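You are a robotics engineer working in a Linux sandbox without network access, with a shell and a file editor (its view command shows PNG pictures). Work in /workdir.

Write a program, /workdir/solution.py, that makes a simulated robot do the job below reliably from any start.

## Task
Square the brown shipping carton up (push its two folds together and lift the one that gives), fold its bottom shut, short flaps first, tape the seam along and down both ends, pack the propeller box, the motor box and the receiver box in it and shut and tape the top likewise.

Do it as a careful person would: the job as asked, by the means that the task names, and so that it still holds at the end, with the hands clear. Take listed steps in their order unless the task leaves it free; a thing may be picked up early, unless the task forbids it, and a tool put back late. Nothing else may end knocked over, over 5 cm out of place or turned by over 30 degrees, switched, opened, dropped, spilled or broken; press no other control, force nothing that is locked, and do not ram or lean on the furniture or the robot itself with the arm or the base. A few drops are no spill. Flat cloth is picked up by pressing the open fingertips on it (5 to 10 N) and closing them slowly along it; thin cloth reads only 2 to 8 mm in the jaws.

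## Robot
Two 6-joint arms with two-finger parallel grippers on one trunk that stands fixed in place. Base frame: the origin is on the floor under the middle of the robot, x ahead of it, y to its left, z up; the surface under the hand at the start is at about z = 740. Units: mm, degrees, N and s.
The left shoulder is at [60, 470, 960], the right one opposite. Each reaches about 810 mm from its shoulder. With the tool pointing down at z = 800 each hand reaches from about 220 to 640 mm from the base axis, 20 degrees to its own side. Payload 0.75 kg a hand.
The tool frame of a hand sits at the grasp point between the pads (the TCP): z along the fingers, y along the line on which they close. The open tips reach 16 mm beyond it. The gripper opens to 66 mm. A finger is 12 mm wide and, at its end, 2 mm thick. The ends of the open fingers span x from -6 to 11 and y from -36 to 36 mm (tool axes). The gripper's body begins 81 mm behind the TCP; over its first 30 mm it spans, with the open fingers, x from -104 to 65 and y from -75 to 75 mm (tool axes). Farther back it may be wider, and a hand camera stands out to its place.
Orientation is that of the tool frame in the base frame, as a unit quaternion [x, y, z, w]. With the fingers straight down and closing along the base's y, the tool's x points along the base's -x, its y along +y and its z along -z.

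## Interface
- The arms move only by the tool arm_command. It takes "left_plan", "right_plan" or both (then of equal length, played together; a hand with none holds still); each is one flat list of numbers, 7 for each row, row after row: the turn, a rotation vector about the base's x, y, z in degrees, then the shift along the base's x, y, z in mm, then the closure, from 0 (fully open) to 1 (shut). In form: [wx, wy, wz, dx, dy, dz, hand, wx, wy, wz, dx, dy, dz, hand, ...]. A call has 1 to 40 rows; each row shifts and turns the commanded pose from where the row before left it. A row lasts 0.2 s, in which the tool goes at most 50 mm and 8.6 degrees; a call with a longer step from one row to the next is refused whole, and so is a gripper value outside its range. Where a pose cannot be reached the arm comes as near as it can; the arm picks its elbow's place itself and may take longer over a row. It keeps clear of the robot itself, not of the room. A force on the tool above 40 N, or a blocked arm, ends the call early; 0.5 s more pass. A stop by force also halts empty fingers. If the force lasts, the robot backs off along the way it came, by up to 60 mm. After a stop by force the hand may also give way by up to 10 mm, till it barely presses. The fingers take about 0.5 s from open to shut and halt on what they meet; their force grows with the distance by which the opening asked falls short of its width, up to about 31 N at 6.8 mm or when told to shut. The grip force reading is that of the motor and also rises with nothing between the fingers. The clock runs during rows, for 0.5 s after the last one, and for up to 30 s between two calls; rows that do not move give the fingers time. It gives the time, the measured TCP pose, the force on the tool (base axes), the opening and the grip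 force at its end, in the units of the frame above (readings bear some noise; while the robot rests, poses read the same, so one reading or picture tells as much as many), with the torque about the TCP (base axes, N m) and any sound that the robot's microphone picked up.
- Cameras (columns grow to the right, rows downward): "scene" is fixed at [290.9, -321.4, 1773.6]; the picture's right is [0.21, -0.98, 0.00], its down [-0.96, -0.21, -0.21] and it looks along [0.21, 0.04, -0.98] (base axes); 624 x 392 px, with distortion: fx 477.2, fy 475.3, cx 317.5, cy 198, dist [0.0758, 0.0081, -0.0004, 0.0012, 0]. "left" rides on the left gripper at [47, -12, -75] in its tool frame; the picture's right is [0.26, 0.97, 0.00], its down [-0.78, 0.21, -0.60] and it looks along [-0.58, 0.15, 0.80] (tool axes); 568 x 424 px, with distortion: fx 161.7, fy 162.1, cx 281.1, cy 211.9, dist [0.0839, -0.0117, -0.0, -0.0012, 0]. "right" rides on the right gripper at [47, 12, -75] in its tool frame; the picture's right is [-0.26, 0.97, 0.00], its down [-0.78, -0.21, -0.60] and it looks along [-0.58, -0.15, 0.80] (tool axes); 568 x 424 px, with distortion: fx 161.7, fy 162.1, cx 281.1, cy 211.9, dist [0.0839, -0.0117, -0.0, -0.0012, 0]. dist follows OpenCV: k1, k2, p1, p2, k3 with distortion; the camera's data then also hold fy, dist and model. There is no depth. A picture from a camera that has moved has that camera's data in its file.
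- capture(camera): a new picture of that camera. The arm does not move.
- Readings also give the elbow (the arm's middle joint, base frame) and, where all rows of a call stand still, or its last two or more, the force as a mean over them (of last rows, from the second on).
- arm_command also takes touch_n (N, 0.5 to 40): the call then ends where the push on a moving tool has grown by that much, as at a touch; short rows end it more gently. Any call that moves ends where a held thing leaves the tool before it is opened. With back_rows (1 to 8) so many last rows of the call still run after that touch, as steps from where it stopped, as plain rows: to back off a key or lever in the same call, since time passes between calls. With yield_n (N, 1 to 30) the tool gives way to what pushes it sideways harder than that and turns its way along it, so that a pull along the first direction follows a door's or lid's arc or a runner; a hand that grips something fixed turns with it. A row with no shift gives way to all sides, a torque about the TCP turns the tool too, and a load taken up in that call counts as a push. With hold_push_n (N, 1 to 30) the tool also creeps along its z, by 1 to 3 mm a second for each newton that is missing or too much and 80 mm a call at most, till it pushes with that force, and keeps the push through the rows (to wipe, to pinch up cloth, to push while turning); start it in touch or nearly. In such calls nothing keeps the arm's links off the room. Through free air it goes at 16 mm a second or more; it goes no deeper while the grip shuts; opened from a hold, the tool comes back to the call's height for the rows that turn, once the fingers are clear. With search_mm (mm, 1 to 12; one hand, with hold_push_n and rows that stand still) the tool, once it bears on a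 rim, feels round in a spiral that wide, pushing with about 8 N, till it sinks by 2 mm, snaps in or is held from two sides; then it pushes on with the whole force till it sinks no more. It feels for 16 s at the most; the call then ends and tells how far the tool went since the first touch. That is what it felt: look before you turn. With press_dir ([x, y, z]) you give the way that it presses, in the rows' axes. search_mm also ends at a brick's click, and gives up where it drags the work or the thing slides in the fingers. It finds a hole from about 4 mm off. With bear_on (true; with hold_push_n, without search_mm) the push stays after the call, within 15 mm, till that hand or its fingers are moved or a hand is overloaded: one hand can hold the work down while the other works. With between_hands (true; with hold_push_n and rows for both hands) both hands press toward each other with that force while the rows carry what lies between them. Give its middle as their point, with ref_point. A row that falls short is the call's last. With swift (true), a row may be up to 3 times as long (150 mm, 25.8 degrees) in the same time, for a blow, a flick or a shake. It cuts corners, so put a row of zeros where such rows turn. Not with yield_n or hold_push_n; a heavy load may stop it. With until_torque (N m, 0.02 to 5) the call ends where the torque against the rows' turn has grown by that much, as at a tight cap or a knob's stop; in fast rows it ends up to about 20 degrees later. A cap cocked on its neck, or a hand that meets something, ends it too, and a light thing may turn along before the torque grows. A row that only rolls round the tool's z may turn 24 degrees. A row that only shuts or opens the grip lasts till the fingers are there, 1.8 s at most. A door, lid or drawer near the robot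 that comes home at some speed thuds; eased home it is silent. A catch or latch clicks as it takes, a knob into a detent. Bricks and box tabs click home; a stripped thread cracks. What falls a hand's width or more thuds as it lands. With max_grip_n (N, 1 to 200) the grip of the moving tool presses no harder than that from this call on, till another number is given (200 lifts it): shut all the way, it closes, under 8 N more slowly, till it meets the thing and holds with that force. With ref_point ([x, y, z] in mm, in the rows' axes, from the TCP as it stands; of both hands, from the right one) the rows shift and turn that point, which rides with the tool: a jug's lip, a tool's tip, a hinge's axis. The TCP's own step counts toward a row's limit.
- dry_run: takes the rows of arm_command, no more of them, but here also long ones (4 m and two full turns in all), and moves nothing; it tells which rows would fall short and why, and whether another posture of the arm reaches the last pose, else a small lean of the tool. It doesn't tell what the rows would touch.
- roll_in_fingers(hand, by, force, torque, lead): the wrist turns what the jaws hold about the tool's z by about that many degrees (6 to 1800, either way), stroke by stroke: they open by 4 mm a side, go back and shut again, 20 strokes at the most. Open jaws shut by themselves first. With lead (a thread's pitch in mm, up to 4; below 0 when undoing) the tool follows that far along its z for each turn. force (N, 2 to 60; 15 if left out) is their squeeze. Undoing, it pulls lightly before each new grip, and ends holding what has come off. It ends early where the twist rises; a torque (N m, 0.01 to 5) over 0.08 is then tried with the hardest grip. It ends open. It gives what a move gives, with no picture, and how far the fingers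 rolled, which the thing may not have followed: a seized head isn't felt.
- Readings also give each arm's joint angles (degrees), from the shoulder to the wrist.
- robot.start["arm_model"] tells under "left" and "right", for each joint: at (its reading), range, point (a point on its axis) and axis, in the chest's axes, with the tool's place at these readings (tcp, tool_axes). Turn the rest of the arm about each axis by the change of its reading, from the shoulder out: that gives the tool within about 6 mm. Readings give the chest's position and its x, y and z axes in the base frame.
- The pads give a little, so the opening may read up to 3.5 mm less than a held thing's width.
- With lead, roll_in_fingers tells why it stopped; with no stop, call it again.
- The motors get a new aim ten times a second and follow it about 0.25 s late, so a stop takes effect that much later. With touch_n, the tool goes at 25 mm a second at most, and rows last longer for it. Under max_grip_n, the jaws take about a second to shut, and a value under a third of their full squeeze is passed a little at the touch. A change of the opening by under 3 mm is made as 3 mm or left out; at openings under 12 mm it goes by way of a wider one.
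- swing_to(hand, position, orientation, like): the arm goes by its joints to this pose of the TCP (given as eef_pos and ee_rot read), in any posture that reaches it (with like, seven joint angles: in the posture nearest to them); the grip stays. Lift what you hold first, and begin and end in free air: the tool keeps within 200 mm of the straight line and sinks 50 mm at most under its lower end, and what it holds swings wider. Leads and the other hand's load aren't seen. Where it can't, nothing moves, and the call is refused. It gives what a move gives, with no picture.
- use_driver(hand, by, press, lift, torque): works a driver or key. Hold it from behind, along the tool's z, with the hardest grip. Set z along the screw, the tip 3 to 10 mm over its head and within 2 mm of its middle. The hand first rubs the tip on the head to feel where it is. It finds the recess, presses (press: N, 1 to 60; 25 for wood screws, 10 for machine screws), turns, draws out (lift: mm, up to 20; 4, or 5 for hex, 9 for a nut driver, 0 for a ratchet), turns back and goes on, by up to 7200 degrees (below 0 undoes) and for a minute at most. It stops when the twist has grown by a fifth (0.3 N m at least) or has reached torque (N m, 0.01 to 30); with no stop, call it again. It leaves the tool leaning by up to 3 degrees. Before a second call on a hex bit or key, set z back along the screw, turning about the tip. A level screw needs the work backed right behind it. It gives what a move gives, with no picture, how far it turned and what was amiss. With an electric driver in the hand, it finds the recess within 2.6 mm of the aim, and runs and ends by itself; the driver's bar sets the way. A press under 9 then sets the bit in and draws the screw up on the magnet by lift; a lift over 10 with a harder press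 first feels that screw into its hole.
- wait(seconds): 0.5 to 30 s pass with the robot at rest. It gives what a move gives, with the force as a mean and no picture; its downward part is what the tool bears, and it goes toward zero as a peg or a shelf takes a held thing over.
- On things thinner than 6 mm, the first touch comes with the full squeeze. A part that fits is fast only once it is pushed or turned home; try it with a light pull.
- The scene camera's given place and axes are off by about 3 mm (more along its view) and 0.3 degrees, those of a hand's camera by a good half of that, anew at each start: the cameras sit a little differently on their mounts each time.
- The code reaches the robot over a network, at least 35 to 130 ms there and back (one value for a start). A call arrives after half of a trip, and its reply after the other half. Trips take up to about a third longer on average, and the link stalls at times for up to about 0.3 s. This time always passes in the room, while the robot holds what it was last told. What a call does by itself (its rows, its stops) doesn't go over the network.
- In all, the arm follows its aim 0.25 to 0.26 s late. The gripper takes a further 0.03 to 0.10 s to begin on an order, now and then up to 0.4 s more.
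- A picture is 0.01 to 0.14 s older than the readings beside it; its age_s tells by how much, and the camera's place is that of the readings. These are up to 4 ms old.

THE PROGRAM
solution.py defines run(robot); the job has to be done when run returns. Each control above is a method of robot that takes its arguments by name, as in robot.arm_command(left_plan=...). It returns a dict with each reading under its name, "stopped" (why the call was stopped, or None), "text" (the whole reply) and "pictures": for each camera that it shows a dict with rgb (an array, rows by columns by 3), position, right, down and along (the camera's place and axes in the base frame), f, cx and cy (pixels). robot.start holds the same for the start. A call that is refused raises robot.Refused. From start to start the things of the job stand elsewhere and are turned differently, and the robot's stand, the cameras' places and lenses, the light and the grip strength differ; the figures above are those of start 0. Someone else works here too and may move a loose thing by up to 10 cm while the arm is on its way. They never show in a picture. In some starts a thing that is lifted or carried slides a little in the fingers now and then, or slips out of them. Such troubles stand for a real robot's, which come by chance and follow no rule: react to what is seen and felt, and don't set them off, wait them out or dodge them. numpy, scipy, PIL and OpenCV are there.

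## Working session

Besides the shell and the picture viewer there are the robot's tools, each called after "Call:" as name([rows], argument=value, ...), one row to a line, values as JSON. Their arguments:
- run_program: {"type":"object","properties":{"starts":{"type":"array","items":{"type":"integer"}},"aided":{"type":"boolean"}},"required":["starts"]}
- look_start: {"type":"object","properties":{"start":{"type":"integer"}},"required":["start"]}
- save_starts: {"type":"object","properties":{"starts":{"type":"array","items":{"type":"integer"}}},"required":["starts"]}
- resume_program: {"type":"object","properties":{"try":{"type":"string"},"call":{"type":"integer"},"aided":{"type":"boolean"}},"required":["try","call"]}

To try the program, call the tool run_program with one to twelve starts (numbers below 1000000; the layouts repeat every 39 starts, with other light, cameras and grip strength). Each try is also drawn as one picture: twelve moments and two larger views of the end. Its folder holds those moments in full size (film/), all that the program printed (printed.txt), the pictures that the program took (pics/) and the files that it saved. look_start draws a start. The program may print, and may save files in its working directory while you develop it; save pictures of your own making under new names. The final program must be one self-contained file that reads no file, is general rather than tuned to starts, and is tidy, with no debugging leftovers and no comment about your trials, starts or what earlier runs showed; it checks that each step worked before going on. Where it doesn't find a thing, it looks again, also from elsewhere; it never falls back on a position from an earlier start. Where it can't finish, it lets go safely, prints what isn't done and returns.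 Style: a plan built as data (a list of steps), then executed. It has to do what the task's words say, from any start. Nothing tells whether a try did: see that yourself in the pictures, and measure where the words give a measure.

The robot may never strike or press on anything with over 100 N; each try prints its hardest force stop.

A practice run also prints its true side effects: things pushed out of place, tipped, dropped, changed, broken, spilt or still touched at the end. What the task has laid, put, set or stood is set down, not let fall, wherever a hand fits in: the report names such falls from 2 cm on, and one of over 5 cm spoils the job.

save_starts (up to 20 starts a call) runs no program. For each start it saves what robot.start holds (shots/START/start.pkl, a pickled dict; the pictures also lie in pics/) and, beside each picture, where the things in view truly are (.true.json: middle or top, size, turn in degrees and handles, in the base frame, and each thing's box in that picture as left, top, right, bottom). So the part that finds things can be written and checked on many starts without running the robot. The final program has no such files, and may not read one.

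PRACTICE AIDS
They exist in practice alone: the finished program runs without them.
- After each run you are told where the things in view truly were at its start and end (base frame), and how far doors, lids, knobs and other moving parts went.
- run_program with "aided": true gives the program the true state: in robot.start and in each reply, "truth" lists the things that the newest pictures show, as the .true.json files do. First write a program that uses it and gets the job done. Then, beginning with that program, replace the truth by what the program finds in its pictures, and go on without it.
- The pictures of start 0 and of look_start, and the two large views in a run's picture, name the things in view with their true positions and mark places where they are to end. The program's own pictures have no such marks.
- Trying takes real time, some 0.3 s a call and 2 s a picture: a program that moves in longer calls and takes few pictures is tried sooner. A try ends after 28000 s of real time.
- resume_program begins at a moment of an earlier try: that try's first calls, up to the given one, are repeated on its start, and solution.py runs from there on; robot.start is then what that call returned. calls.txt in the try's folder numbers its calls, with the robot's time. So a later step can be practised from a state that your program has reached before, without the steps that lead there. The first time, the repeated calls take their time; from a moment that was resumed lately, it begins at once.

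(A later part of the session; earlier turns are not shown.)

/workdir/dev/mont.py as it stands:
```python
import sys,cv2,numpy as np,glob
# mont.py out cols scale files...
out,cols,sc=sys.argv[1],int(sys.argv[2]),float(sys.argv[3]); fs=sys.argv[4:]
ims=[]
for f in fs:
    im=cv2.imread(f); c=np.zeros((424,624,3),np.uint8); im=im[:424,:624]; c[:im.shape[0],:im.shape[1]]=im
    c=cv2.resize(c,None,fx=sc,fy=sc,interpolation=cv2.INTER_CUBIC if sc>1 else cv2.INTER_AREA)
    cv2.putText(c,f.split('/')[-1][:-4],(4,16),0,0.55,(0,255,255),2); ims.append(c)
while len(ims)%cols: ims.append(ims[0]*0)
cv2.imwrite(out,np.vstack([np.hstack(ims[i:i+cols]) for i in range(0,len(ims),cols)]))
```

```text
truly, at the start (base frame, mm): propeller box middle [473.0, -43.0, 757.0], turned 79.0 degrees; brown shipping carton inside top [449.0, -268.0, 828.0], turned -112.0 degrees; motor box middle [351.0, 70.0, 760.0], turned -85.0 degrees; receiver box middle [576.0, -28.0, 755.0], turned -62.0 degrees; brown shipping carton back bottom flap middle [340.0, -407.0, 752.0], turned to 0.0 degrees (shut 90.0, open 0.0); brown shipping carton front bottom flap middle [404.0, -250.0, 742.0], turned to 0.0 degrees (shut 90.0, open 0.0); brown shipping carton back wall middle [427.0, -442.0, 752.0], turned to 178.0 degrees (shut 90.0, open 0.0); brown shipping carton left bottom flap middle [420.0, -218.0, 749.0], turned to 0.0 degrees (shut 90.0, open 0.0); brown shipping carton left wall middle [504.0, -252.0, 749.0], turned to 2.0 degrees (shut 90.0, open 0.0); brown shipping carton back top flap middle [514.0, -477.0, 752.0], turned to 0.0 degrees (shut 90.0, open 0.0); brown shipping carton front top flap middle [578.0, -320.0, 742.0], turned to 0.0 degrees (shut 90.0, open 0.0); brown shipping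 carton left top flap middle [587.0, -286.0, 749.0], turned to 0.0 degrees (shut 90.0, open 0.0)
truly, at the end (base frame, mm): brown shipping carton middle [386.0, -25.0, 792.0], turned -20.0 degrees; brown shipping carton back wall middle [333.0, -191.0, 792.0], turned to 92.3 degrees (shut 90.0, open 0.0); brown shipping carton back top flap middle [348.0, -150.0, 843.0], turned to 90.1 degrees (shut 90.0, open 0.0); brown shipping carton right top flap middle [433.0, -137.0, 837.0], turned to 93.4 degrees (shut 90.0, open 0.0); brown shipping carton left top flap middle [286.0, -79.0, 835.0], turned to 94.9 degrees (shut 90.0, open 0.0)
truly, parts that move: brown shipping carton back bottom flap turns from 90 (shut) to 0 (open) degrees: 0 at the start, -65 to 90.4 on the way, 90 at the end; brown shipping carton front bottom flap turns from 90 (shut) to 0 (open) degrees: 0 at the start, -7 to 90.4 on the way, 90 at the end; brown shipping carton back wall turns from 90 (shut) to 0 (open) degrees: 178 at the start, 45 to 178 on the way, 92.3 at the end; brown shipping carton left bottom flap turns from 90 (shut) to 0 (open) degrees: 0 at the start, -2 to 158.3 on the way, 89.8 at the end; brown shipping carton left wall turns from 90 (shut) to 0 (open) degrees: 2 at the start, 2 to 135 on the way, 87.7 at the end; brown shipping carton back top flap turns from 90 (shut) to 0 (open) degrees: 0 at the start, -66 to 90.4 on the way, 90.1 at the end; brown shipping carton front top flap turns from 90 (shut) to 0 (open) degrees: 0 at the start, -65.9 to 90.4 on the way, 90.4 at the end; brown shipping carton left top flap turns from 90 (shut) to 0 (open) degrees: 0 at the start, -1.3 to 161.7 on the way, 94.9 at the end
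Done: calibrate the arms
Done: find the things
Done: make room
Done: set the boxes aside
Done: open the flat carton
Done: square the carton up
Done: fold the bottom's short flaps
Done: shut and tape the bottom
Done: turn the carton over
Done: spread the top's long flaps
Done: pack the propeller box
Done: pack the motor box
Done: push the two boxes together
Done: pack the receiver box
Done: fold the top's short flaps
Done: shut and tape the top
Done: put the tape gun back and clear the hands

start 273: the program ran to its end; ended at 955 s after 563 calls; force stops 0; side effects: none; picture: runs/129_start273/film.png
truly, at the start (base frame, mm): brown shipping carton middle [500.0, -244.0, 742.0], turned -83.0 degrees; propeller box middle [535.0, 101.0, 757.0], turned -159.0 degrees; brown shipping carton inside top [455.0, -250.0, 828.0], turned -83.0 degrees; motor box middle [435.0, -39.0, 760.0], turned 26.0 degrees; receiver box middle [573.0, -38.0, 755.0], turned 43.0 degrees; brown shipping carton back bottom flap middle [428.0, -425.0, 752.0], turned to 0.0 degrees (shut 90.0, open 0.0); brown shipping carton back wall middle [521.0, -413.0, 752.0], turned to 178.0 degrees (shut 90.0, open 0.0); brown shipping carton front bottom flap middle [407.0, -256.0, 742.0], turned to 0.0 degrees (shut 90.0, open 0.0); brown shipping carton left bottom flap middle [406.0, -221.0, 749.0], turned to 0.0 degrees (shut 90.0, open 0.0); brown shipping carton back top flap middle [614.0, -401.0, 752.0], turned to 0.0 degrees (shut 90.0, open 0.0); brown shipping carton left wall middle [495.0, -210.0, 749.0], turned to 2.0 degrees (shut 90.0, open 0.0); brown shipping carton front top flap middle [593.0, -232.0, 742.0], turned to 0.0 degrees (shut 90.0,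 open 0.0); brown shipping carton left top flap middle [584.0, -198.0, 749.0], turned to 0.0 degrees (shut 90.0, open 0.0); red tape gun middle [533.0, -710.0, 769.0], turned 19.0 degrees; leaflet middle [790.0, -362.0, 873.0], turned -90.0 degrees
truly, at the end (base frame, mm): brown shipping carton middle [422.0, -22.0, 792.0], turned -19.0 degrees; brown shipping carton back wall middle [371.0, -188.0, 792.0], turned to 92.2 degrees (shut 90.0, open 0.0); brown shipping carton back top flap middle [385.0, -147.0, 843.0], turned to 90.2 degrees (shut 90.0, open 0.0); brown shipping carton left top flap middle [322.0, -78.0, 836.0], turned to 94.6 degrees (shut 90.0, open 0.0); brown shipping carton right top flap middle [470.0, -132.0, 837.0], turned to 92.9 degrees (shut 90.0, open 0.0)
truly, parts that move: brown shipping carton back bottom flap turns from 90 (shut) to 0 (open) degrees: 0 at the start, -60.5 to 90.3 on the way, 90 at the end; brown shipping carton back wall turns from 90 (shut) to 0 (open) degrees: 178 at the start, 45 to 178 on the way, 92.2 at the end; brown shipping carton front bottom flap turns from 90 (shut) to 0 (open) degrees: 0 at the start, -6.6 to 90.4 on the way, 90 at the end; brown shipping carton left bottom flap turns from 90 (shut) to 0 (open) degrees: 0 at the start, -2.8 to 158.2 on the way, 89.8 at the end; brown shipping carton back top flap turns from 90 (shut) to 0 (open) degrees: 0 at the start, -64 to 90.4 on the way, 90.2 at the end; brown shipping carton left wall turns from 90 (shut) to 0 (open) degrees: 2 at the start, 2 to 135 on the way, 87.8 at the end; brown shipping carton front top flap turns from 90 (shut) to 0 (open) degrees: 0 at the start, -63.3 to 90.4 on the way, 90.4 at the end; brown shipping carton left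 top flap turns from 90 (shut) to 0 (open) degrees: 0 at the start, -1 to 161.2 on the way, 94.6 at the end
Done: calibrate the arms
Done: find the things
Done: make room
Done: set the boxes aside
Done: open the flat carton
Done: square the carton up
Done: fold the bottom's short flaps
Done: shut and tape the bottom
Done: turn the carton over
Done: spread the top's long flaps
Done: pack the propeller box
Done: pack the motor box
Done: push the two boxes together
Done: pack the receiver box
Done: fold the top's short flaps
Done: shut and tape the top
Done: put the tape gun back and clear the hands

start 274: the program ran to its end; ended at 861 s after 513 calls; force stops 0; side effects: none; picture: runs/129_start274/film.png
truly, at the start (base frame, mm): brown shipping carton middle [374.0, -168.0, 742.0], turned -101.0 degrees; propeller box middle [562.0, 2.0, 757.0], turned 134.0 degrees; brown shipping carton inside top [330.0, -159.0, 828.0], turned -101.0 degrees; motor box middle [302.0, 178.0, 760.0], turned 98.0 degrees; receiver box middle [421.0, 115.0, 755.0], turned -75.0 degrees; brown shipping carton back top flap middle [435.0, -352.0, 752.0], turned to 0.0 degrees (shut 90.0, open 0.0); brown shipping carton back wall middle [343.0, -335.0, 752.0], turned to 178.0 degrees (shut 90.0, open 0.0); brown shipping carton front top flap middle [466.0, -185.0, 742.0], turned to 0.0 degrees (shut 90.0, open 0.0); brown shipping carton back bottom flap middle [250.0, -317.0, 752.0], turned to 0.0 degrees (shut 90.0, open 0.0); brown shipping carton left top flap middle [469.0, -150.0, 749.0], turned to 0.0 degrees (shut 90.0, open 0.0); brown shipping carton left wall middle [380.0, -133.0, 749.0], turned to 2.0 degrees (shut 90.0, open 0.0);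 brown shipping carton left bottom flap middle [292.0, -117.0, 749.0], turned to 0.0 degrees (shut 90.0, open 0.0); brown shipping carton front bottom flap middle [282.0, -150.0, 742.0], turned to 0.0 degrees (shut 90.0, open 0.0); red tape gun middle [469.0, -577.0, 769.0], turned -13.0 degrees; leaflet middle [768.0, -207.0, 873.0], turned -92.0 degrees
truly, at the end (base frame, mm): brown shipping carton middle [389.0, -26.0, 792.0], turned -20.0 degrees; brown shipping carton back wall middle [336.0, -191.0, 792.0], turned to 92.1 degrees (shut 90.0, open 0.0); brown shipping carton back top flap middle [350.0, -150.0, 843.0], turned to 90.2 degrees (shut 90.0, open 0.0); red tape gun middle [474.0, -569.0, 769.0], turned 2.0 degrees; brown shipping carton left top flap middle [289.0, -80.0, 835.0], turned to 95.8 degrees (shut 90.0, open 0.0); brown shipping carton right top flap middle [436.0, -136.0, 837.0], turned to 92.9 degrees (shut 90.0, open 0.0)
truly, parts that move: brown shipping carton back top flap turns from 90 (shut) to 0 (open) degrees: 0 at the start, -66.4 to 90.4 on the way, 90.2 at the end; brown shipping carton back wall turns from 90 (shut) to 0 (open) degrees: 178 at the start, 45 to 178 on the way, 92.1 at the end; brown shipping carton front top flap turns from 90 (shut) to 0 (open) degrees: 0 at the start, -65.4 to 90.4 on the way, 90.4 at the end; brown shipping carton back bottom flap turns from 90 (shut) to 0 (open) degrees: 0 at the start, -60.9 to 90.4 on the way, 90 at the end; brown shipping carton left top flap turns from 90 (shut) to 0 (open) degrees: 0 at the start, -1.3 to 163.4 on the way, 95.8 at the end; brown shipping carton left wall turns from 90 (shut) to 0 (open) degrees: 2 at the start, 2 to 135 on the way, 87.9 at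 the end; brown shipping carton left bottom flap turns from 90 (shut) to 0 (open) degrees: 0 at the start, -0.3 to 158.2 on the way, 89.8 at the end; brown shipping carton front bottom flap turns from 90 (shut) to 0 (open) degrees: 0 at the start, -8 to 90.4 on the way, 90 at the end
Done: calibrate the arms
Done: find the things
Done: make room
Done: set the boxes aside
Done: open the flat carton
Done: square the carton up
Done: fold the bottom's short flaps
Done: shut and tape the bottom
Done: turn the carton over
Done: spread the top's long flaps
Done: pack the propeller box
Done: pack the motor box
Done: push the two boxes together
Done: pack the receiver box
Done: fold the top's short flaps
Done: shut and tape the top
Done: put the tape gun back and clear the hands

start 275: the program ran to its end; ended at 865 s after 519 calls; force stops 0; side effects: none; picture: runs/129_start275/film.png
truly, at the start (base frame, mm): brown shipping carton middle [258.0, -121.0, 742.0], turned -90.0 degrees; propeller box middle [397.0, 203.0, 757.0], turned -120.0 degrees; brown shipping carton inside top [214.0, -121.0, 828.0], turned -90.0 degrees; motor box middle [384.0, 37.0, 760.0], turned -34.0 degrees; receiver box middle [506.0, 179.0, 755.0], turned 78.0 degrees; brown shipping carton front top flap middle [352.0, -122.0, 742.0], turned to 0.0 degrees (shut 90.0, open 0.0); brown shipping carton left top flap middle [348.0, -87.0, 749.0], turned to 0.0 degrees (shut 90.0, open 0.0); brown shipping carton left wall middle [258.0, -86.0, 749.0], turned to 2.0 degrees (shut 90.0, open 0.0); brown shipping carton back top flap middle [351.0, -292.0, 752.0], turned to 0.0 degrees (shut 90.0, open 0.0); brown shipping carton back wall middle [257.0, -291.0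, 752.0], turned to 178.0 degrees (shut 90.0, open 0.0); brown shipping carton left bottom flap middle [168.0, -86.0, 749.0], turned to 0.0 degrees (shut 90.0, open 0.0); brown shipping carton front bottom flap middle [164.0, -121.0, 742.0], turned to 0.0 degrees (shut 90.0, open 0.0); brown shipping carton back bottom flap middle [164.0, -291.0, 752.0], turned to 0.0 degrees (shut 90.0, open 0.0); leaflet middle [692.0, -157.0, 873.0], turned -99.0 degrees
truly, at the end (base frame, mm): brown shipping carton middle [392.0, -20.0, 792.0], turned -19.0 degrees; brown shipping carton back wall middle [341.0, -186.0, 792.0], turned to 92.2 degrees (shut 90.0, open 0.0); brown shipping carton back top flap middle [355.0, -145.0, 843.0], turned to 90.1 degrees (shut 90.0, open 0.0); red tape gun middle [453.0, -585.0, 769.0], turned 12.0 degrees; brown shipping carton right top flap middle [440.0, -130.0, 837.0], turned to 92.9 degrees (shut 90.0, open 0.0); brown shipping carton left top flap middle [292.0, -76.0, 837.0], turned to 92.4 degrees (shut 90.0, open 0.0)
truly, parts that move: brown shipping carton front top flap turns from 90 (shut) to 0 (open) degrees: 0 at the start, -62.6 to 90.4 on the way, 90.3 at the end; brown shipping carton left top flap turns from 90 (shut) to 0 (open) degrees: 0 at the start, -1.1 to 157.8 on the way, 92.4 at the end; brown shipping carton left wall turns from 90 (shut) to 0 (open) degrees: 2 at the start, 2 to 135 on the way, 87.8 at the end; brown shipping carton back top flap turns from 90 (shut) to 0 (open) degrees: 0 at the start, -62.4 to 90.4 on the way, 90.1 at the end; brown shipping carton back wall turns from 90 (shut) to 0 (open) degrees: 178 at the start, 45 to 178 on the way, 92.2 at the end; brown shipping carton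 left bottom flap turns from 90 (shut) to 0 (open) degrees: 0 at the start, -1.2 to 158.8 on the way, 89.7 at the end; brown shipping carton front bottom flap turns from 90 (shut) to 0 (open) degrees: 0 at the start, -6.4 to 90.4 on the way, 90 at the end; brown shipping carton back bottom flap turns from 90 (shut) to 0 (open) degrees: 0 at the start, -65.6 to 90.4 on the way, 90 at the end
Done: calibrate the arms
Done: find the things
Done: make room
Done: set the boxes aside
Done: open the flat carton
Done: square the carton up
Done: fold the bottom's short flaps
Done: shut and tape the bottom
Done: turn the carton over
Done: spread the top's long flaps
Done: pack the propeller box
Done: pack the motor box
Done: push the two boxes together
Done: pack the receiver box
Done: fold the top's short flaps
Done: shut and tape the top
Done: put the tape gun back and clear the hands

start 276: the program ran to its end; ended at 1008 s after 604 calls; force stops 0; side effects: none; picture: runs/129_start276/film.png
truly, at the start (base frame, mm): brown shipping carton middle [435.0, -105.0, 742.0], turned -90.0 degrees; propeller box middle [366.0, 231.0, 757.0], turned 173.0 degrees; brown shipping carton inside top [390.0, -105.0, 828.0], turned -90.0 degrees; motor box middle [383.0, 107.0, 760.0], turned 136.0 degrees; receiver box middle [547.0, 195.0, 755.0], turned 80.0 degrees; brown shipping carton left bottom flap middle [345.0, -70.0, 749.0], turned to 0.0 degrees (shut 90.0, open 0.0); brown shipping carton front bottom flap middle [341.0, -105.0, 742.0], turned to 0.0 degrees (shut 90.0, open 0.0); brown shipping carton left wall middle [435.0, -70.0, 749.0], turned to 2.0 degrees (shut 90.0, open 0.0); brown shipping carton back bottom flap middle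 [341.0, -275.0, 752.0], turned to 0.0 degrees (shut 90.0, open 0.0); brown shipping carton back wall middle [435.0, -275.0, 752.0], turned to 178.0 degrees (shut 90.0, open 0.0); brown shipping carton left top flap middle [525.0, -70.0, 749.0], turned to 0.0 degrees (shut 90.0, open 0.0); brown shipping carton front top flap middle [529.0, -105.0, 742.0], turned to 0.0 degrees (shut 90.0, open 0.0); brown shipping carton back top flap middle [529.0, -275.0, 752.0], turned to 0.0 degrees (shut 90.0, open 0.0)
truly, at the end (base frame, mm): brown shipping carton middle [392.0, -22.0, 792.0], turned -20.0 degrees; brown shipping carton back wall middle [338.0, -187.0, 792.0], turned to 92.1 degrees (shut 90.0, open 0.0); brown shipping carton back top flap middle [353.0, -147.0, 843.0], turned to 90.2 degrees (shut 90.0, open 0.0); red tape gun middle [456.0, -541.0, 769.0], turned 12.0 degrees; brown shipping carton right top flap middle [438.0, -133.0, 837.0], turned to 92.9 degrees (shut 90.0, open 0.0); brown shipping carton left top flap middle [291.0, -77.0, 835.0], turned to 94.8 degrees (shut 90.0, open 0.0)
truly, parts that move: brown shipping carton left bottom flap turns from 90 (shut) to 0 (open) degrees: 0 at the start, -1.2 to 158.7 on the way, 89.8 at the end; brown shipping carton front bottom flap turns from 90 (shut) to 0 (open) degrees: 0 at the start, -7.4 to 90.4 on the way, 90 at the end; brown shipping carton left wall turns from 90 (shut) to 0 (open) degrees: 2 at the start, 2 to 135 on the way, 87.9 at the end; brown shipping carton back bottom flap turns from 90 (shut) to 0 (open) degrees: 0 at the start, -60.9 to 90.4 on the way, 90 at the end; brown shipping carton back wall turns from 90 (shut) to 0 (open) degrees: 178 at the start, 45 to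 178 on the way, 92.1 at the end; brown shipping carton left top flap turns from 90 (shut) to 0 (open) degrees: 0 at the start, -1.3 to 161.9 on the way, 94.8 at the end; brown shipping carton front top flap turns from 90 (shut) to 0 (open) degrees: 0 at the start, -63.7 to 90.4 on the way, 90.4 at the end; brown shipping carton back top flap turns from 90 (shut) to 0 (open) degrees: 0 at the start, -62.2 to 90.4 on the way, 90.2 at the end
Done: calibrate the arms
Done: find the things
Done: make room
set the boxes aside: the fingers missed the motor box
Done: set the boxes aside
Done: open the flat carton
Done: square the carton up
Done: fold the bottom's short flaps
shut and tape the bottom: it did not work
Done: shut and tape the bottom
Done: turn the carton over
Done: spread the top's long flaps
Done: pack the propeller box
Done: pack the motor box
Done: push the two boxes together
Done: pack the receiver box
Done: fold the top's short flaps
Done: shut and tape the top
Done: put the tape gun back and clear the hands

start 277: the program ran to its end; ended at 920 s after 531 calls; force stops 0; side effects: none; picture: runs/129_start277/film.png
truly, at the start (base frame, mm): brown shipping carton middle [359.0, -122.0, 742.0], turned -87.0 degrees; propeller box middle [415.0, 124.0, 757.0], turned -74.0 degrees; brown shipping carton inside top [314.0, -124.0, 828.0], turned -87.0 degrees; motor box middle [606.0, 73.0, 760.0], turned 113.0 degrees; receiver box middle [527.0, 243.0, 755.0], turned 96.0 degrees; brown shipping carton back wall middle [366.0, -291.0, 752.0], turned to 178.0 degrees (shut 90.0, open 0.0); brown shipping carton back bottom flap middle [272.0, -296.0, 752.0], turned to 0.0 degrees (shut 90.0, open 0.0); brown shipping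 carton back top flap middle [460.0, -287.0, 752.0], turned to 0.0 degrees (shut 90.0, open 0.0); brown shipping carton left wall middle [357.0, -87.0, 749.0], turned to 2.0 degrees (shut 90.0, open 0.0); brown shipping carton front bottom flap middle [265.0, -126.0, 742.0], turned to 0.0 degrees (shut 90.0, open 0.0); brown shipping carton front top flap middle [452.0, -118.0, 742.0], turned to 0.0 degrees (shut 90.0, open 0.0); brown shipping carton left bottom flap middle [267.0, -91.0, 749.0], turned to 0.0 degrees (shut 90.0, open 0.0); brown shipping carton left top flap middle [447.0, -83.0, 749.0], turned to 0.0 degrees (shut 90.0, open 0.0); red tape gun middle [567.0, -527.0, 769.0], turned -14.0 degrees; leaflet middle [774.0, -152.0, 873.0], turned -92.0 degrees
truly, at the end (base frame, mm): brown shipping carton middle [386.0, -22.0, 792.0], turned -20.0 degrees; brown shipping carton back wall middle [333.0, -187.0, 792.0], turned to 92.2 degrees (shut 90.0, open 0.0); brown shipping carton back top flap middle [347.0, -147.0, 843.0], turned to 90.1 degrees (shut 90.0, open 0.0); brown shipping carton right top flap middle [433.0, -133.0, 837.0], turned to 93.0 degrees (shut 90.0, open 0.0); brown shipping carton left top flap middle [285.0, -77.0, 835.0], turned to 95.0 degrees (shut 90.0, open 0.0)
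truly, parts that move: brown shipping carton back wall turns from 90 (shut) to 0 (open) degrees: 178 at the start, 45 to 178 on the way, 92.2 at the end; brown shipping carton back bottom flap turns from 90 (shut) to 0 (open) degrees: 0 at the start, -63.7 to 90.4 on the way, 90 at the end; brown shipping carton back top flap turns from 90 (shut) to 0 (open) degrees: 0 at the start, -62.8 to 90.4 on the way, 90.1 at the end; brown shipping carton left wall turns from 90 (shut) to 0 (open) degrees: 2 at the start, 2 to 135 on the way, 87.8 at the end; brown shipping carton front bottom flap turns from 90 (shut) to 0 (open) degrees: 0 at the start, -7 to 90.4 on the way, 90 at the end; brown shipping carton front top flap turns from 90 (shut) to 0 (open) degrees: 0 at the start, -63.2 to 90.4 on the way, 90.4 at the end; brown shipping carton left bottom flap turns from 90 (shut) to 0 (open) degrees: 0 at the start, -1.3 to 157.3 on the way, 89.8 at the end; brown shipping carton left top flap turns from 90 (shut) to 0 (open) degrees: 0 at the start, -1.1 to 161.8 on the way, 95 at the end
Done: calibrate the arms
Done: find the things
Done: make room
Done: set the boxes aside
Done: open the flat carton
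Done: square the carton up
Done: fold the bottom's short flaps
Done: shut and tape the bottom
Done: turn the carton over
Done: spread the top's long flaps
Done: pack the propeller box
Done: pack the motor box
Done: push the two boxes together
Done: pack the receiver box
Done: fold the top's short flaps
Done: shut and tape the top
Done: put the tape gun back and clear the hands

start 278: the program ran to its end; ended at 1130 s after 635 calls; force stops 0; side effects: none; picture: runs/129_start278/film.png
truly, at the start (base frame, mm): brown shipping carton middle [362.0, -232.0, 742.0], turned -94.0 degrees; propeller box middle [382.0, 4.0, 757.0], turned -169.0 degrees; brown shipping carton inside top [317.0, -228.0, 828.0], turned -94.0 degrees; motor box middle [323.0, 141.0, 760.0], turned 172.0 degrees; receiver box middle [560.0, 62.0, 755.0], turned -45.0 degrees; brown shipping carton back wall middle [350.0, -401.0, 752.0], turned to 178.0 degrees (shut 90.0, open 0.0); brown shipping carton back top flap middle [444.0, -408.0, 752.0], turned to 0.0 degrees (shut 90.0, open 0.0); brown shipping carton back bottom flap middle [256.0, -395.0, 752.0], turned to 0.0 degrees (shut 90.0, open 0.0); brown shipping carton front top flap middle [455.0, -238.0, 742.0], turned to 0.0 degrees (shut 90.0, open 0.0); brown shipping carton left wall middle [364.0, -197.0, 749.0], turned to 2.0 degrees (shut 90.0, open 0.0); brown shipping carton front bottom flap middle [268.0, -225.0, 742.0], turned to 0.0 degrees (shut 90.0, open 0.0); brown shipping carton left top flap middle [454.0, -203.0, 749.0], turned to 0.0 degrees (shut 90.0, open 0.0); brown shipping carton left bottom flap middle [275.0, -190.0, 749.0], turned to 0.0 degrees (shut 90.0, open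 0.0); leaflet middle [635.0, -267.0, 873.0], turned -91.0 degrees; red tape gun middle [430.0, -654.0, 769.0], turned -4.0 degrees
truly, at the end (base frame, mm): brown shipping carton middle [391.0, -27.0, 792.0], turned -19.0 degrees; red tape gun middle [432.0, -662.0, 769.0], turned -3.0 degrees
truly, parts that move: brown shipping carton back wall turns from 90 (shut) to 0 (open) degrees: 178 at the start, 45 to 178 on the way, 92.2 at the end; brown shipping carton back top flap turns from 90 (shut) to 0 (open) degrees: 0 at the start, -67 to 90.4 on the way, 90.1 at the end; brown shipping carton back bottom flap turns from 90 (shut) to 0 (open) degrees: 0 at the start, -65.1 to 90.4 on the way, 90 at the end; brown shipping carton front top flap turns from 90 (shut) to 0 (open) degrees: 0 at the start, -65.5 to 90.4 on the way, 90.4 at the end; brown shipping carton left wall turns from 90 (shut) to 0 (open) degrees: 2 at the start, 2 to 135 on the way, 87.8 at the end; brown shipping carton front bottom flap turns from 90 (shut) to 0 (open) degrees: 0 at the start, -7 to 90.4 on the way, 90 at the end; brown shipping carton left top flap turns from 90 (shut) to 0 (open) degrees: 0 at the start, -1.2 to 163.3 on the way, 95.9 at the end; brown shipping carton left bottom flap turns from 90 (shut) to 0 (open) degrees: 0 at the start, -1.4 to 158.1 on the way, 89.8 at the end
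Done: calibrate the arms
Done: find the things
Done: make room
Done: set the boxes aside
Done: open the flat carton
Done: square the carton up
fold the bottom's short flaps: the carton shears
Done: fold the bottom's short flaps
shut and tape the bottom: it did not work
Done: shut and tape the bottom
Done: turn the carton over
Done: spread the top's long flaps
Done: pack the propeller box
Done: pack the motor box
Done: push the two boxes together
Done: pack the receiver box
Done: fold the top's short flaps
Done: shut and tape the top
Done: put the tape gun back and clear the hands

start 279: the program ran to its end; ended at 713 s after 413 calls; force stops 2, the hardest at 40 N; side effects: none; picture: runs/129_start279/film.png
truly, at the start (base frame, mm): brown shipping carton middle [493.0, -150.0, 742.0], turned -123.0 degrees; propeller box middle [485.0, 119.0, 757.0], turned 67.0 degrees; brown shipping carton inside top [456.0, -125.0, 828.0], turned -123.0 degrees; motor box middle [343.0, 237.0, 760.0], turned 54.0 degrees; receiver box middle [508.0, 262.0, 755.0], turned -89.0 degrees; brown shipping carton left bottom flap middle [437.0, -71.0, 749.0], turned to 0.0 degrees (shut 90.0, open 0.0); brown shipping carton front bottom flap middle [415.0, -98.0, 742.0], turned to 0.0 degrees (shut 90.0, open 0.0); brown shipping carton back bottom flap middle [322.0, -240.0, 752.0], turned to 0.0 degrees (shut 90.0, open 0.0); brown shipping carton right bottom flap middle [306.0, -272.0, 745.0], turned to -0.0 degrees (shut 90.0, open 0.0); brown shipping carton left wall middle [513.0, -120.0, 749.0], turned to 2.0 degrees (shut 90.0, open 0.0); brown shipping carton back wall middle [400.0, -292.0, 752.0], turned to 178.0 degrees (shut 90.0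, open 0.0); brown shipping carton right wall middle [381.0, -321.0, 745.0], turned to 2.0 degrees (shut 90.0, open 0.0); brown shipping carton left top flap middle [588.0, -170.0, 749.0], turned to 0.0 degrees (shut 90.0, open 0.0); brown shipping carton back top flap middle [479.0, -343.0, 752.0], turned to 0.0 degrees (shut 90.0, open 0.0)
truly, at the end (base frame, mm): brown shipping carton middle [338.0, -64.0, 792.0], turned -2.0 degrees; propeller box middle [309.0, -152.0, 764.0], turned 91.0 degrees; brown shipping carton inside top [335.0, -151.0, 748.0], turned -2.0 degrees; motor box middle [359.0, -139.0, 766.0], turned -89.0 degrees; receiver box middle [329.0, 285.0, 790.0], turned 0.0 degrees; brown shipping carton back top flap middle [338.0, -260.0, 880.0], turned to -31.3 degrees (shut 90.0, open 0.0); red tape gun middle [505.0, -548.0, 769.0], turned 28.0 degrees; brown shipping carton back wall middle [339.0, -238.0, 792.0], turned to 92.3 degrees (shut 90.0, open 0.0)
truly, parts that move: brown shipping carton left bottom flap turns from 90 (shut) to 0 (open) degrees: 0 at the start, -1.3 to 157.3 on the way, 89.9 at the end; brown shipping carton front bottom flap turns from 90 (shut) to 0 (open) degrees: 0 at the start, -7.7 to 90.3 on the way, 90.2 at the end; brown shipping carton back bottom flap turns from 90 (shut) to 0 (open) degrees: 0 at the start, -60.2 to 90.4 on the way, 90 at the end; brown shipping carton right bottom flap turns from 90 (shut) to 0 (open) degrees: -0 at the start, -0 to 161.8 on the way, 89.9 at the end; brown shipping carton left wall turns from 90 (shut) to 0 (open) degrees: 2 at the start, 2 to 135 on the way, 87.7 at the end; brown shipping carton back wall turns from 90 (shut) to 0 (open) degrees: 178 at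 the start, 45 to 178 on the way, 92.3 at the end; brown shipping carton right wall turns from 90 (shut) to 0 (open) degrees: 2 at the start, 2 to 135 on the way, 87.7 at the end; brown shipping carton left top flap turns from 90 (shut) to 0 (open) degrees: 0 at the start, -1.3 to 0 on the way, -0.9 at the end
Done: calibrate the arms
Done: find the things
Done: make room
Done: set the boxes aside
Done: open the flat carton
Done: square the carton up
Done: fold the bottom's short flaps
Done: shut and tape the bottom
Done: turn the carton over
Done: spread the top's long flaps
Done: pack the propeller box
Done: pack the motor box
Done: push the two boxes together
pack the receiver box: the carton has been moved
pack the receiver box: stopped in row 9 (left hand): the force on the tool passed its limit at 40 N (the readings are from after the stop); the commanded pose is now the measured one
pack the receiver box: stopped in row 3 (left hand): the force on the tool passed its limit at 40 N (the readings are from after the stop); the commanded pose is now the measured one
pack the receiver box: the fingers missed the flap
pack the receiver box: the fingers missed the flap
Not done: pack the receiver box; fold the top's short flaps; shut and tape the top; put the tape gun back and clear the hands

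start 280: the program ran to its end; ended at 636 s after 355 calls; force stops 5, the hardest at 43 N; side effects: spares motors is still touched; picture: runs/129_start280/film.png
truly, at the start (base frame, mm): brown shipping carton middle [358.0, -87.0, 742.0], turned -90.0 degrees; propeller box middle [438.0, 136.0, 757.0], turned -81.0 degrees; brown shipping carton inside top [313.0, -88.0, 828.0], turned -90.0 degrees; motor box middle [307.0, 244.0, 760.0], turned -111.0 degrees; receiver box middle [588.0, 163.0, 755.0], turned 159.0 degrees; brown shipping carton left bottom flap middle [268.0, -53.0, 749.0], turned to 0.0 degrees (shut 90.0, open 0.0); brown shipping carton front bottom flap middle [264.0, -88.0, 742.0], turned to 0.0 degrees (shut 90.0, open 0.0); brown shipping carton left wall middle [357.0, -52.0, 749.0], turned to 2.0 degrees (shut 90.0, open 0.0); brown shipping carton back bottom flap middle [265.0, -258.0, 752.0], turned to 0.0 degrees (shut 90.0, open 0.0); brown shipping carton left top flap middle [447.0, -52.0, 749.0], turned to 0.0 degrees (shut 90.0, open 0.0); brown shipping carton back wall middle [359.0, -257.0, 752.0], turned to 178.0 degrees (shut 90.0, open 0.0); brown shipping carton front top flap middle [452.0, -87.0, 742.0], turned to 0.0 degrees (shut 90.0, open 0.0); brown shipping carton back top flap middle [453.0, -256.0, 752.0], turned to 0.0 degrees (shut 90.0, open 0.0)
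truly, at the end (base frame, mm): brown shipping carton middle [337.0, -67.0, 792.0], turned -9.0 degrees; propeller box middle [304.0, -152.0, 764.0], turned 84.0 degrees; brown shipping carton inside top [324.0, -152.0, 748.0], turned -9.0 degrees; motor box middle [300.0, 287.0, 785.0], turned 165.0 degrees; receiver box middle [541.0, 293.0, 755.0], turned -179.0 degrees; brown shipping carton back top flap middle [314.0, -261.0, 880.0], turned to -30.1 degrees (shut 90.0, open 0.0); brown shipping carton back wall middle [317.0, -239.0, 792.0], turned to 92.1 degrees (shut 90.0, open 0.0); brown shipping carton front top flap middle [340.0, -49.0, 882.0], turned to -25.0 degrees (shut 90.0, open 0.0); brown shipping carton left top flap middle [206.0, -135.0, 882.0], turned to -0.9 degrees (shut 90.0, open 0.0); red tape gun middle [447.0, -507.0, 769.0], turned 6.0 degrees; brown shipping carton right top flap middle [447.0, -171.0, 882.0], turned to 0.9 degrees (shut 90.0, open 0.0); brown shipping carton left wall middle [207.0, -135.0, 792.0], turned to 87.9 degrees (shut 90.0, open 0.0); brown shipping carton back bottom flap middle [324.0, -196.0, 742.0], turned to 90.0 degrees (shut 90.0, open 0.0); brown shipping carton front bottom flap middle [331.0, -109.0, 742.0], turned to 90.2 degrees (shut 90.0, open 0.0); brown shipping carton left bottom flap middle [250.0, -140.0, 746.0], turned to 90.0 degrees (shut 90.0, open 0.0); brown shipping carton right wall middle [448.0, -171.0, 792.0], turned to 87.9 degrees (shut 90.0, open 0.0)
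truly, parts that move: brown shipping carton left bottom flap turns from 90 (shut) to 0 (open) degrees: 0 at the start, -1.4 to 157.9 on the way, 90 at the end; brown shipping carton front bottom flap turns from 90 (shut) to 0 (open) degrees: 0 at the start, -7.7 to 90.4 on the way, 90.2 at the end; brown shipping carton left wall turns from 90 (shut) to 0 (open) degrees: 2 at the start, 2 to 135 on the way, 87.9 at the end; brown shipping carton back bottom flap turns from 90 (shut) to 0 (open) degrees: 0 at the start, -62 to 90.4 on the way, 90 at the end; brown shipping carton left top flap turns from 90 (shut) to 0 (open) degrees: 0 at the start, -1.3 to 0 on the way, -0.9 at the end; brown shipping carton back wall turns from 90 (shut) to 0 (open) degrees: 178 at the start, 45 to 178 on the way, 92.1 at the end; brown shipping carton front top flap turns from 90 (shut) to 0 (open) degrees: 0 at the start, -62.8 to 1.5 on the way, -25 at the end; brown shipping carton back top flap turns from 90 (shut) to 0 (open) degrees: 0 at the start, -62.1 to 1.9 on the way, -30.1 at the end
Done: calibrate the arms
Done: find the things
Done: make room
Done: set the boxes aside
Done: open the flat carton
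Done: square the carton up
Done: fold the bottom's short flaps
Done: shut and tape the bottom
Done: turn the carton over
Done: spread the top's long flaps
Done: pack the propeller box
pack the motor box: the carton has been moved
pack the motor box: stopped in row 3 (left hand): the force on the tool passed its limit at 43 N (the readings are from after the stop); the commanded pose is now the measured one
pack the motor box: stopped in row 3 (left hand): the force on the tool passed its limit at 40 N (the readings are from after the stop); the commanded pose is now the measured one
pack the motor box: stopped in row 3 (left hand): the force on the tool passed its limit at 40 N (the readings are from after the stop); the commanded pose is now the measured one
pack the motor box: stopped in row 3 (left hand): the force on the tool passed its limit at 40 N (the readings are from after the stop); the commanded pose is now the measured one
Not done: pack the motor box; push the two boxes together; pack the receiver box; fold the top's short flaps; shut and tape the top; put the tape gun back and clear the hands
```

```bash
cd /workdir; for s in 279 280; do ls runs/129_start$s/pics/*.png | tail -24 | xargs -n1 basename | tr '\n' ' '; echo; tail -75 runs/129_start$s/calls.txt | awk '{printf "%s:%s%s ", $1,$2,($4=="capture"?"C":"")}'; echo; done; ls runs/129_start270/pics/*.png | xargs -n1 basename | tr '\n' ' '; sed -n '/^def resting_pose/,/^def wall_lookouts/p' dev/job.py
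```

```text
307_scene.png 313_scene.png 315_left.png 323_scene.png 344_scene.png 345_scene.png 347_left.png 355_scene.png 378_scene.png 379_scene.png 382_scene.png 387_left.png 395_scene.png 397_scene.png 417_scene.png 418_scene.png 420_left.png 422_left.png 424_scene.png 432_scene.png 433_scene.png 435_left.png 437_left.png 439_scene.png 
339:586.1 340:586.8 341:588.0 342:589.6 343:591.6 344:595.6 345:595.6C 346:595.9C 347:600.4 348:601.7 349:601.8C 350:604.4 351:607.9 352:610.9 353:617.7 354:617.8C 355:619.2 356:620.5 357:621.7 358:623.1 359:627.4 360:628.3 361:629.5 362:629.5C 363:633.7 364:633.8C 365:637.9 366:639.0 367:641.4 368:642.6 369:644.3 370:645.9 371:647.0 372:648.2 373:650.5 374:651.5 375:652.9 376:654.0 377:655.6 378:657.2 379:658.0 380:659.3 381:660.3 382:661.8 383:664.0 384:664.0C 385:664.3C 386:668.2 387:668.2C 388:669.3 389:669.4C 390:673.4 391:673.4C 392:674.8 393:676.2 394:677.3 395:678.5 396:680.6 397:684.4 398:688.4 399:688.5C 400:688.7C 401:692.4 402:692.5C 403:693.7 404:693.8C 405:697.7 406:697.8C 407:699.1 408:700.5 409:701.7 410:702.8 411:705.0 412:708.9 413:712.9 
265_right.png 267_right.png 269_right.png 271_right.png 273_right.png 275_right.png 277_right.png 279_right.png 290_right.png 293_scene.png 294_scene.png 296_left.png 299_right.png 304_scene.png 314_scene.png 318_scene.png 326_scene.png 328_left.png 337_scene.png 358_scene.png 359_scene.png 362_left.png 369_scene.png 371_scene.png 
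281:512.2 282:516.0 283:516.1C 284:517.6 285:518.6 286:519.6 287:523.5 288:526.1 289:530.0 290:533.8 291:533.9C 292:540.6 293:540.7C 294:542.0 295:543.0 296:544.1 297:545.3 298:547.0 299:548.4 300:553.2 301:554.5 302:554.6C 303:557.5 304:558.3 305:559.1 306:559.9 307:560.8 308:561.6 309:562.4 310:563.2 311:564.1 312:564.9 313:565.7 314:566.5 315:567.4 316:568.2 317:569.0 318:569.8 319:571.3 320:572.9 321:574.9 322:579.2 323:579.3C 324:579.7C 325:586.2 326:587.4 327:587.6C 328:589.0 329:590.5 330:592.2 331:594.2 332:598.5 333:599.8 334:599.9C 335:604.2 336:604.4C 337:608.1 338:609.3 339:610.5 340:613.0 341:614.0 342:615.7 343:617.1 344:618.3 345:620.7 346:621.8 347:623.2 348:624.4 349:626.8 350:627.9 351:629.3 352:630.5 353:633.0 354:634.0 355:635.7 
000_left.png 000_right.png 000_scene.png 002_scene.png 003_scene.png 006_left.png 007_right.png 009_left.png 010_right.png 013_left.png 014_right.png 016_left.png 017_right.png 020_left.png 021_right.png 024_left.png 025_right.png 027_scene.png 028_scene.png 032_left.png 058_right.png 073_scene.png 078_left.png 103_left.png 108_scene.png 109_scene.png 110_scene.png 111_scene.png 112_scene.png 113_scene.png 114_scene.png 115_scene.png 116_scene.png 117_scene.png 118_scene.png 119_scene.png def resting_pose(hand, eye):
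    """A pose out of the way, swung outward as far as it takes for the arm not to hide the work from a camera at eye."""
    sights = A(list(product(range(220, 621, 40), range(-300, 301, 40), (TABLE, TABLE + 130, TABLE + 260)))) - eye
    options = []
    for swing, stretch in product((0, 40, 70, 100, 130), (0, 130)):
        (p, R), about = AWAY[hand], turn(SIDE[hand] * swing * Z)
        pose = SHOULDER[hand] + about @ (p + stretch * X - SHOULDER[hand]), about @ R
        hidden = (entry(whole_arm(hand, inverse(hand, *pose), []), eye, sights) < 1).mean()
        options.append((hidden + (swing + stretch) / 5000, pose))
    return min(options, key=lambda option: option[0])[1]


def route(hand, start, end, load, solids):
    """Joint angles to pass through so that the arm gets from start to end clear of the solids."""
    index, weights, _ = rim(limb(hand, start, load), 30)

    def gap(q):
        return distance(np.einsum("ni,nij->nj", weights, limb(hand, q, load)[index]), solids)

    def clear(a, b, need=30):
        count = int(abs((b - a) * [1, 1, 1, 0.6, 0.6, 0.3]).max() / 2.5) + 2
        for q in rng.permutation(np.linspace(a, b, count)):
            if gap(q) < min(need, *(0.8 * g + norm((q - e)[:5]) / 3 for e, g in ends)):
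                return False
        return True

    rng, ends = np.random.default_rng(0), [(q, gap(q)) for q in (start, end)]
    if clear(start, end):
        return [end]
    for need, spread in product((30, 12), np.linspace(0.3, 2.5, 300)):
        vias = np.linspace(start, end, 4)[1:3] + spread * (rng.normal(size=(2, 6)) * 7 + rng.normal(size=6) * 10 - [0, 12, 0, 0, 0, 0])
        way = [start, *vias, end]
        if all(q[4] > 15 and ease(hand, *forward(hand, q)) > 0 for q in vias) and all(clear(a, b, need) for a, b in zip(way, way[1:])):
            return way[1:]
    raise Trouble(f"the {hand} hand finds no free way")


def wall_lookouts(hand, mount, spot, outward, solids):
```

View /workdir/runs/129_start280/film.png

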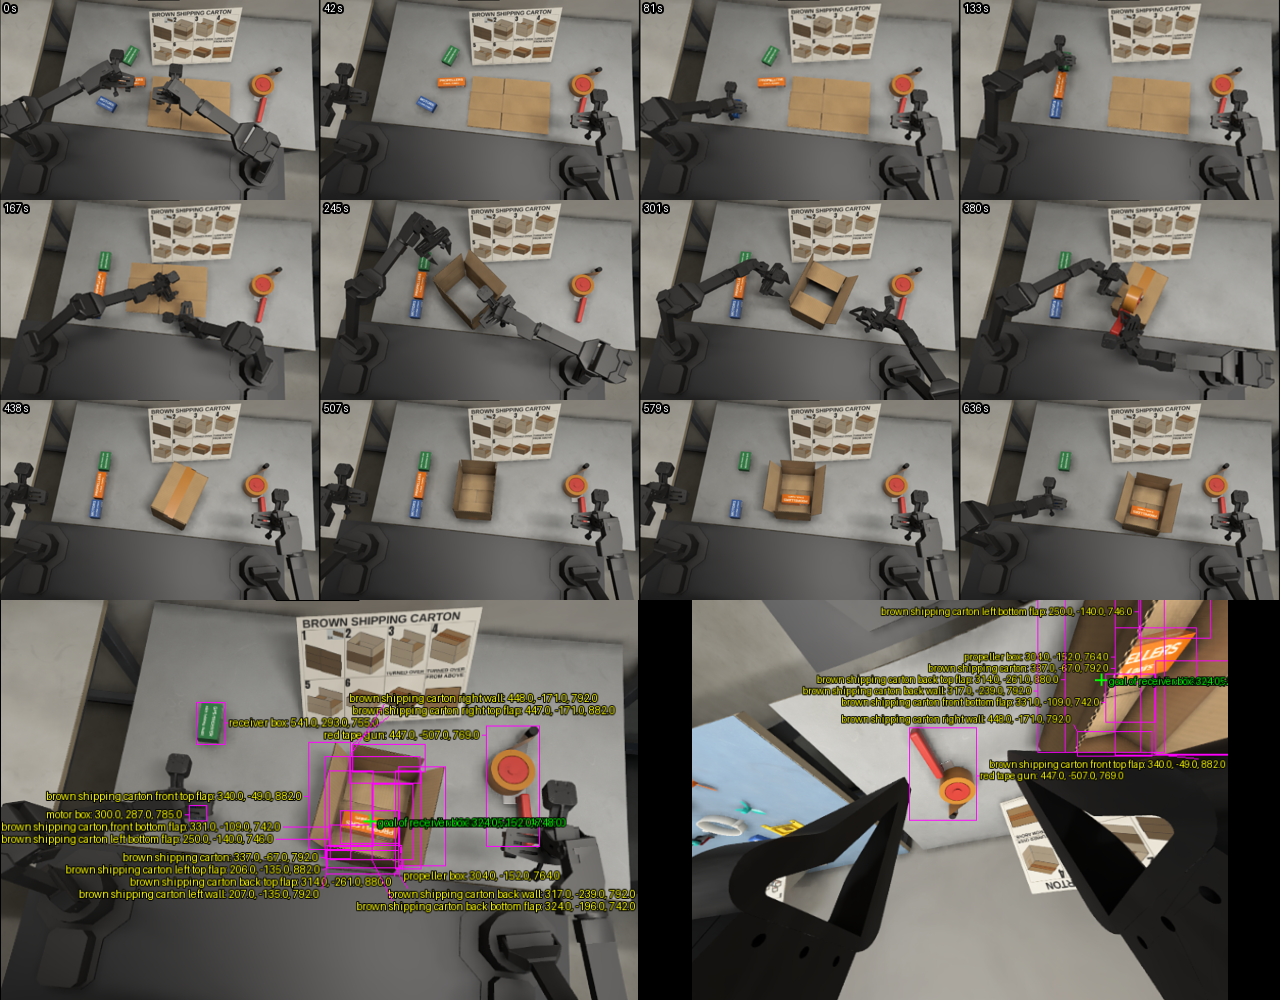

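```bash
cd /workdir; P=runs/129_start280/pics; Q=runs/129_start279/pics; python3 dev/mont.py /tmp/m.png 3 0.8 $P/359_scene.png $P/362_left.png $P/369_scene.png $Q/387_left.png $Q/395_scene.png $Q/397_scene.png
```

```text
(no output)
```

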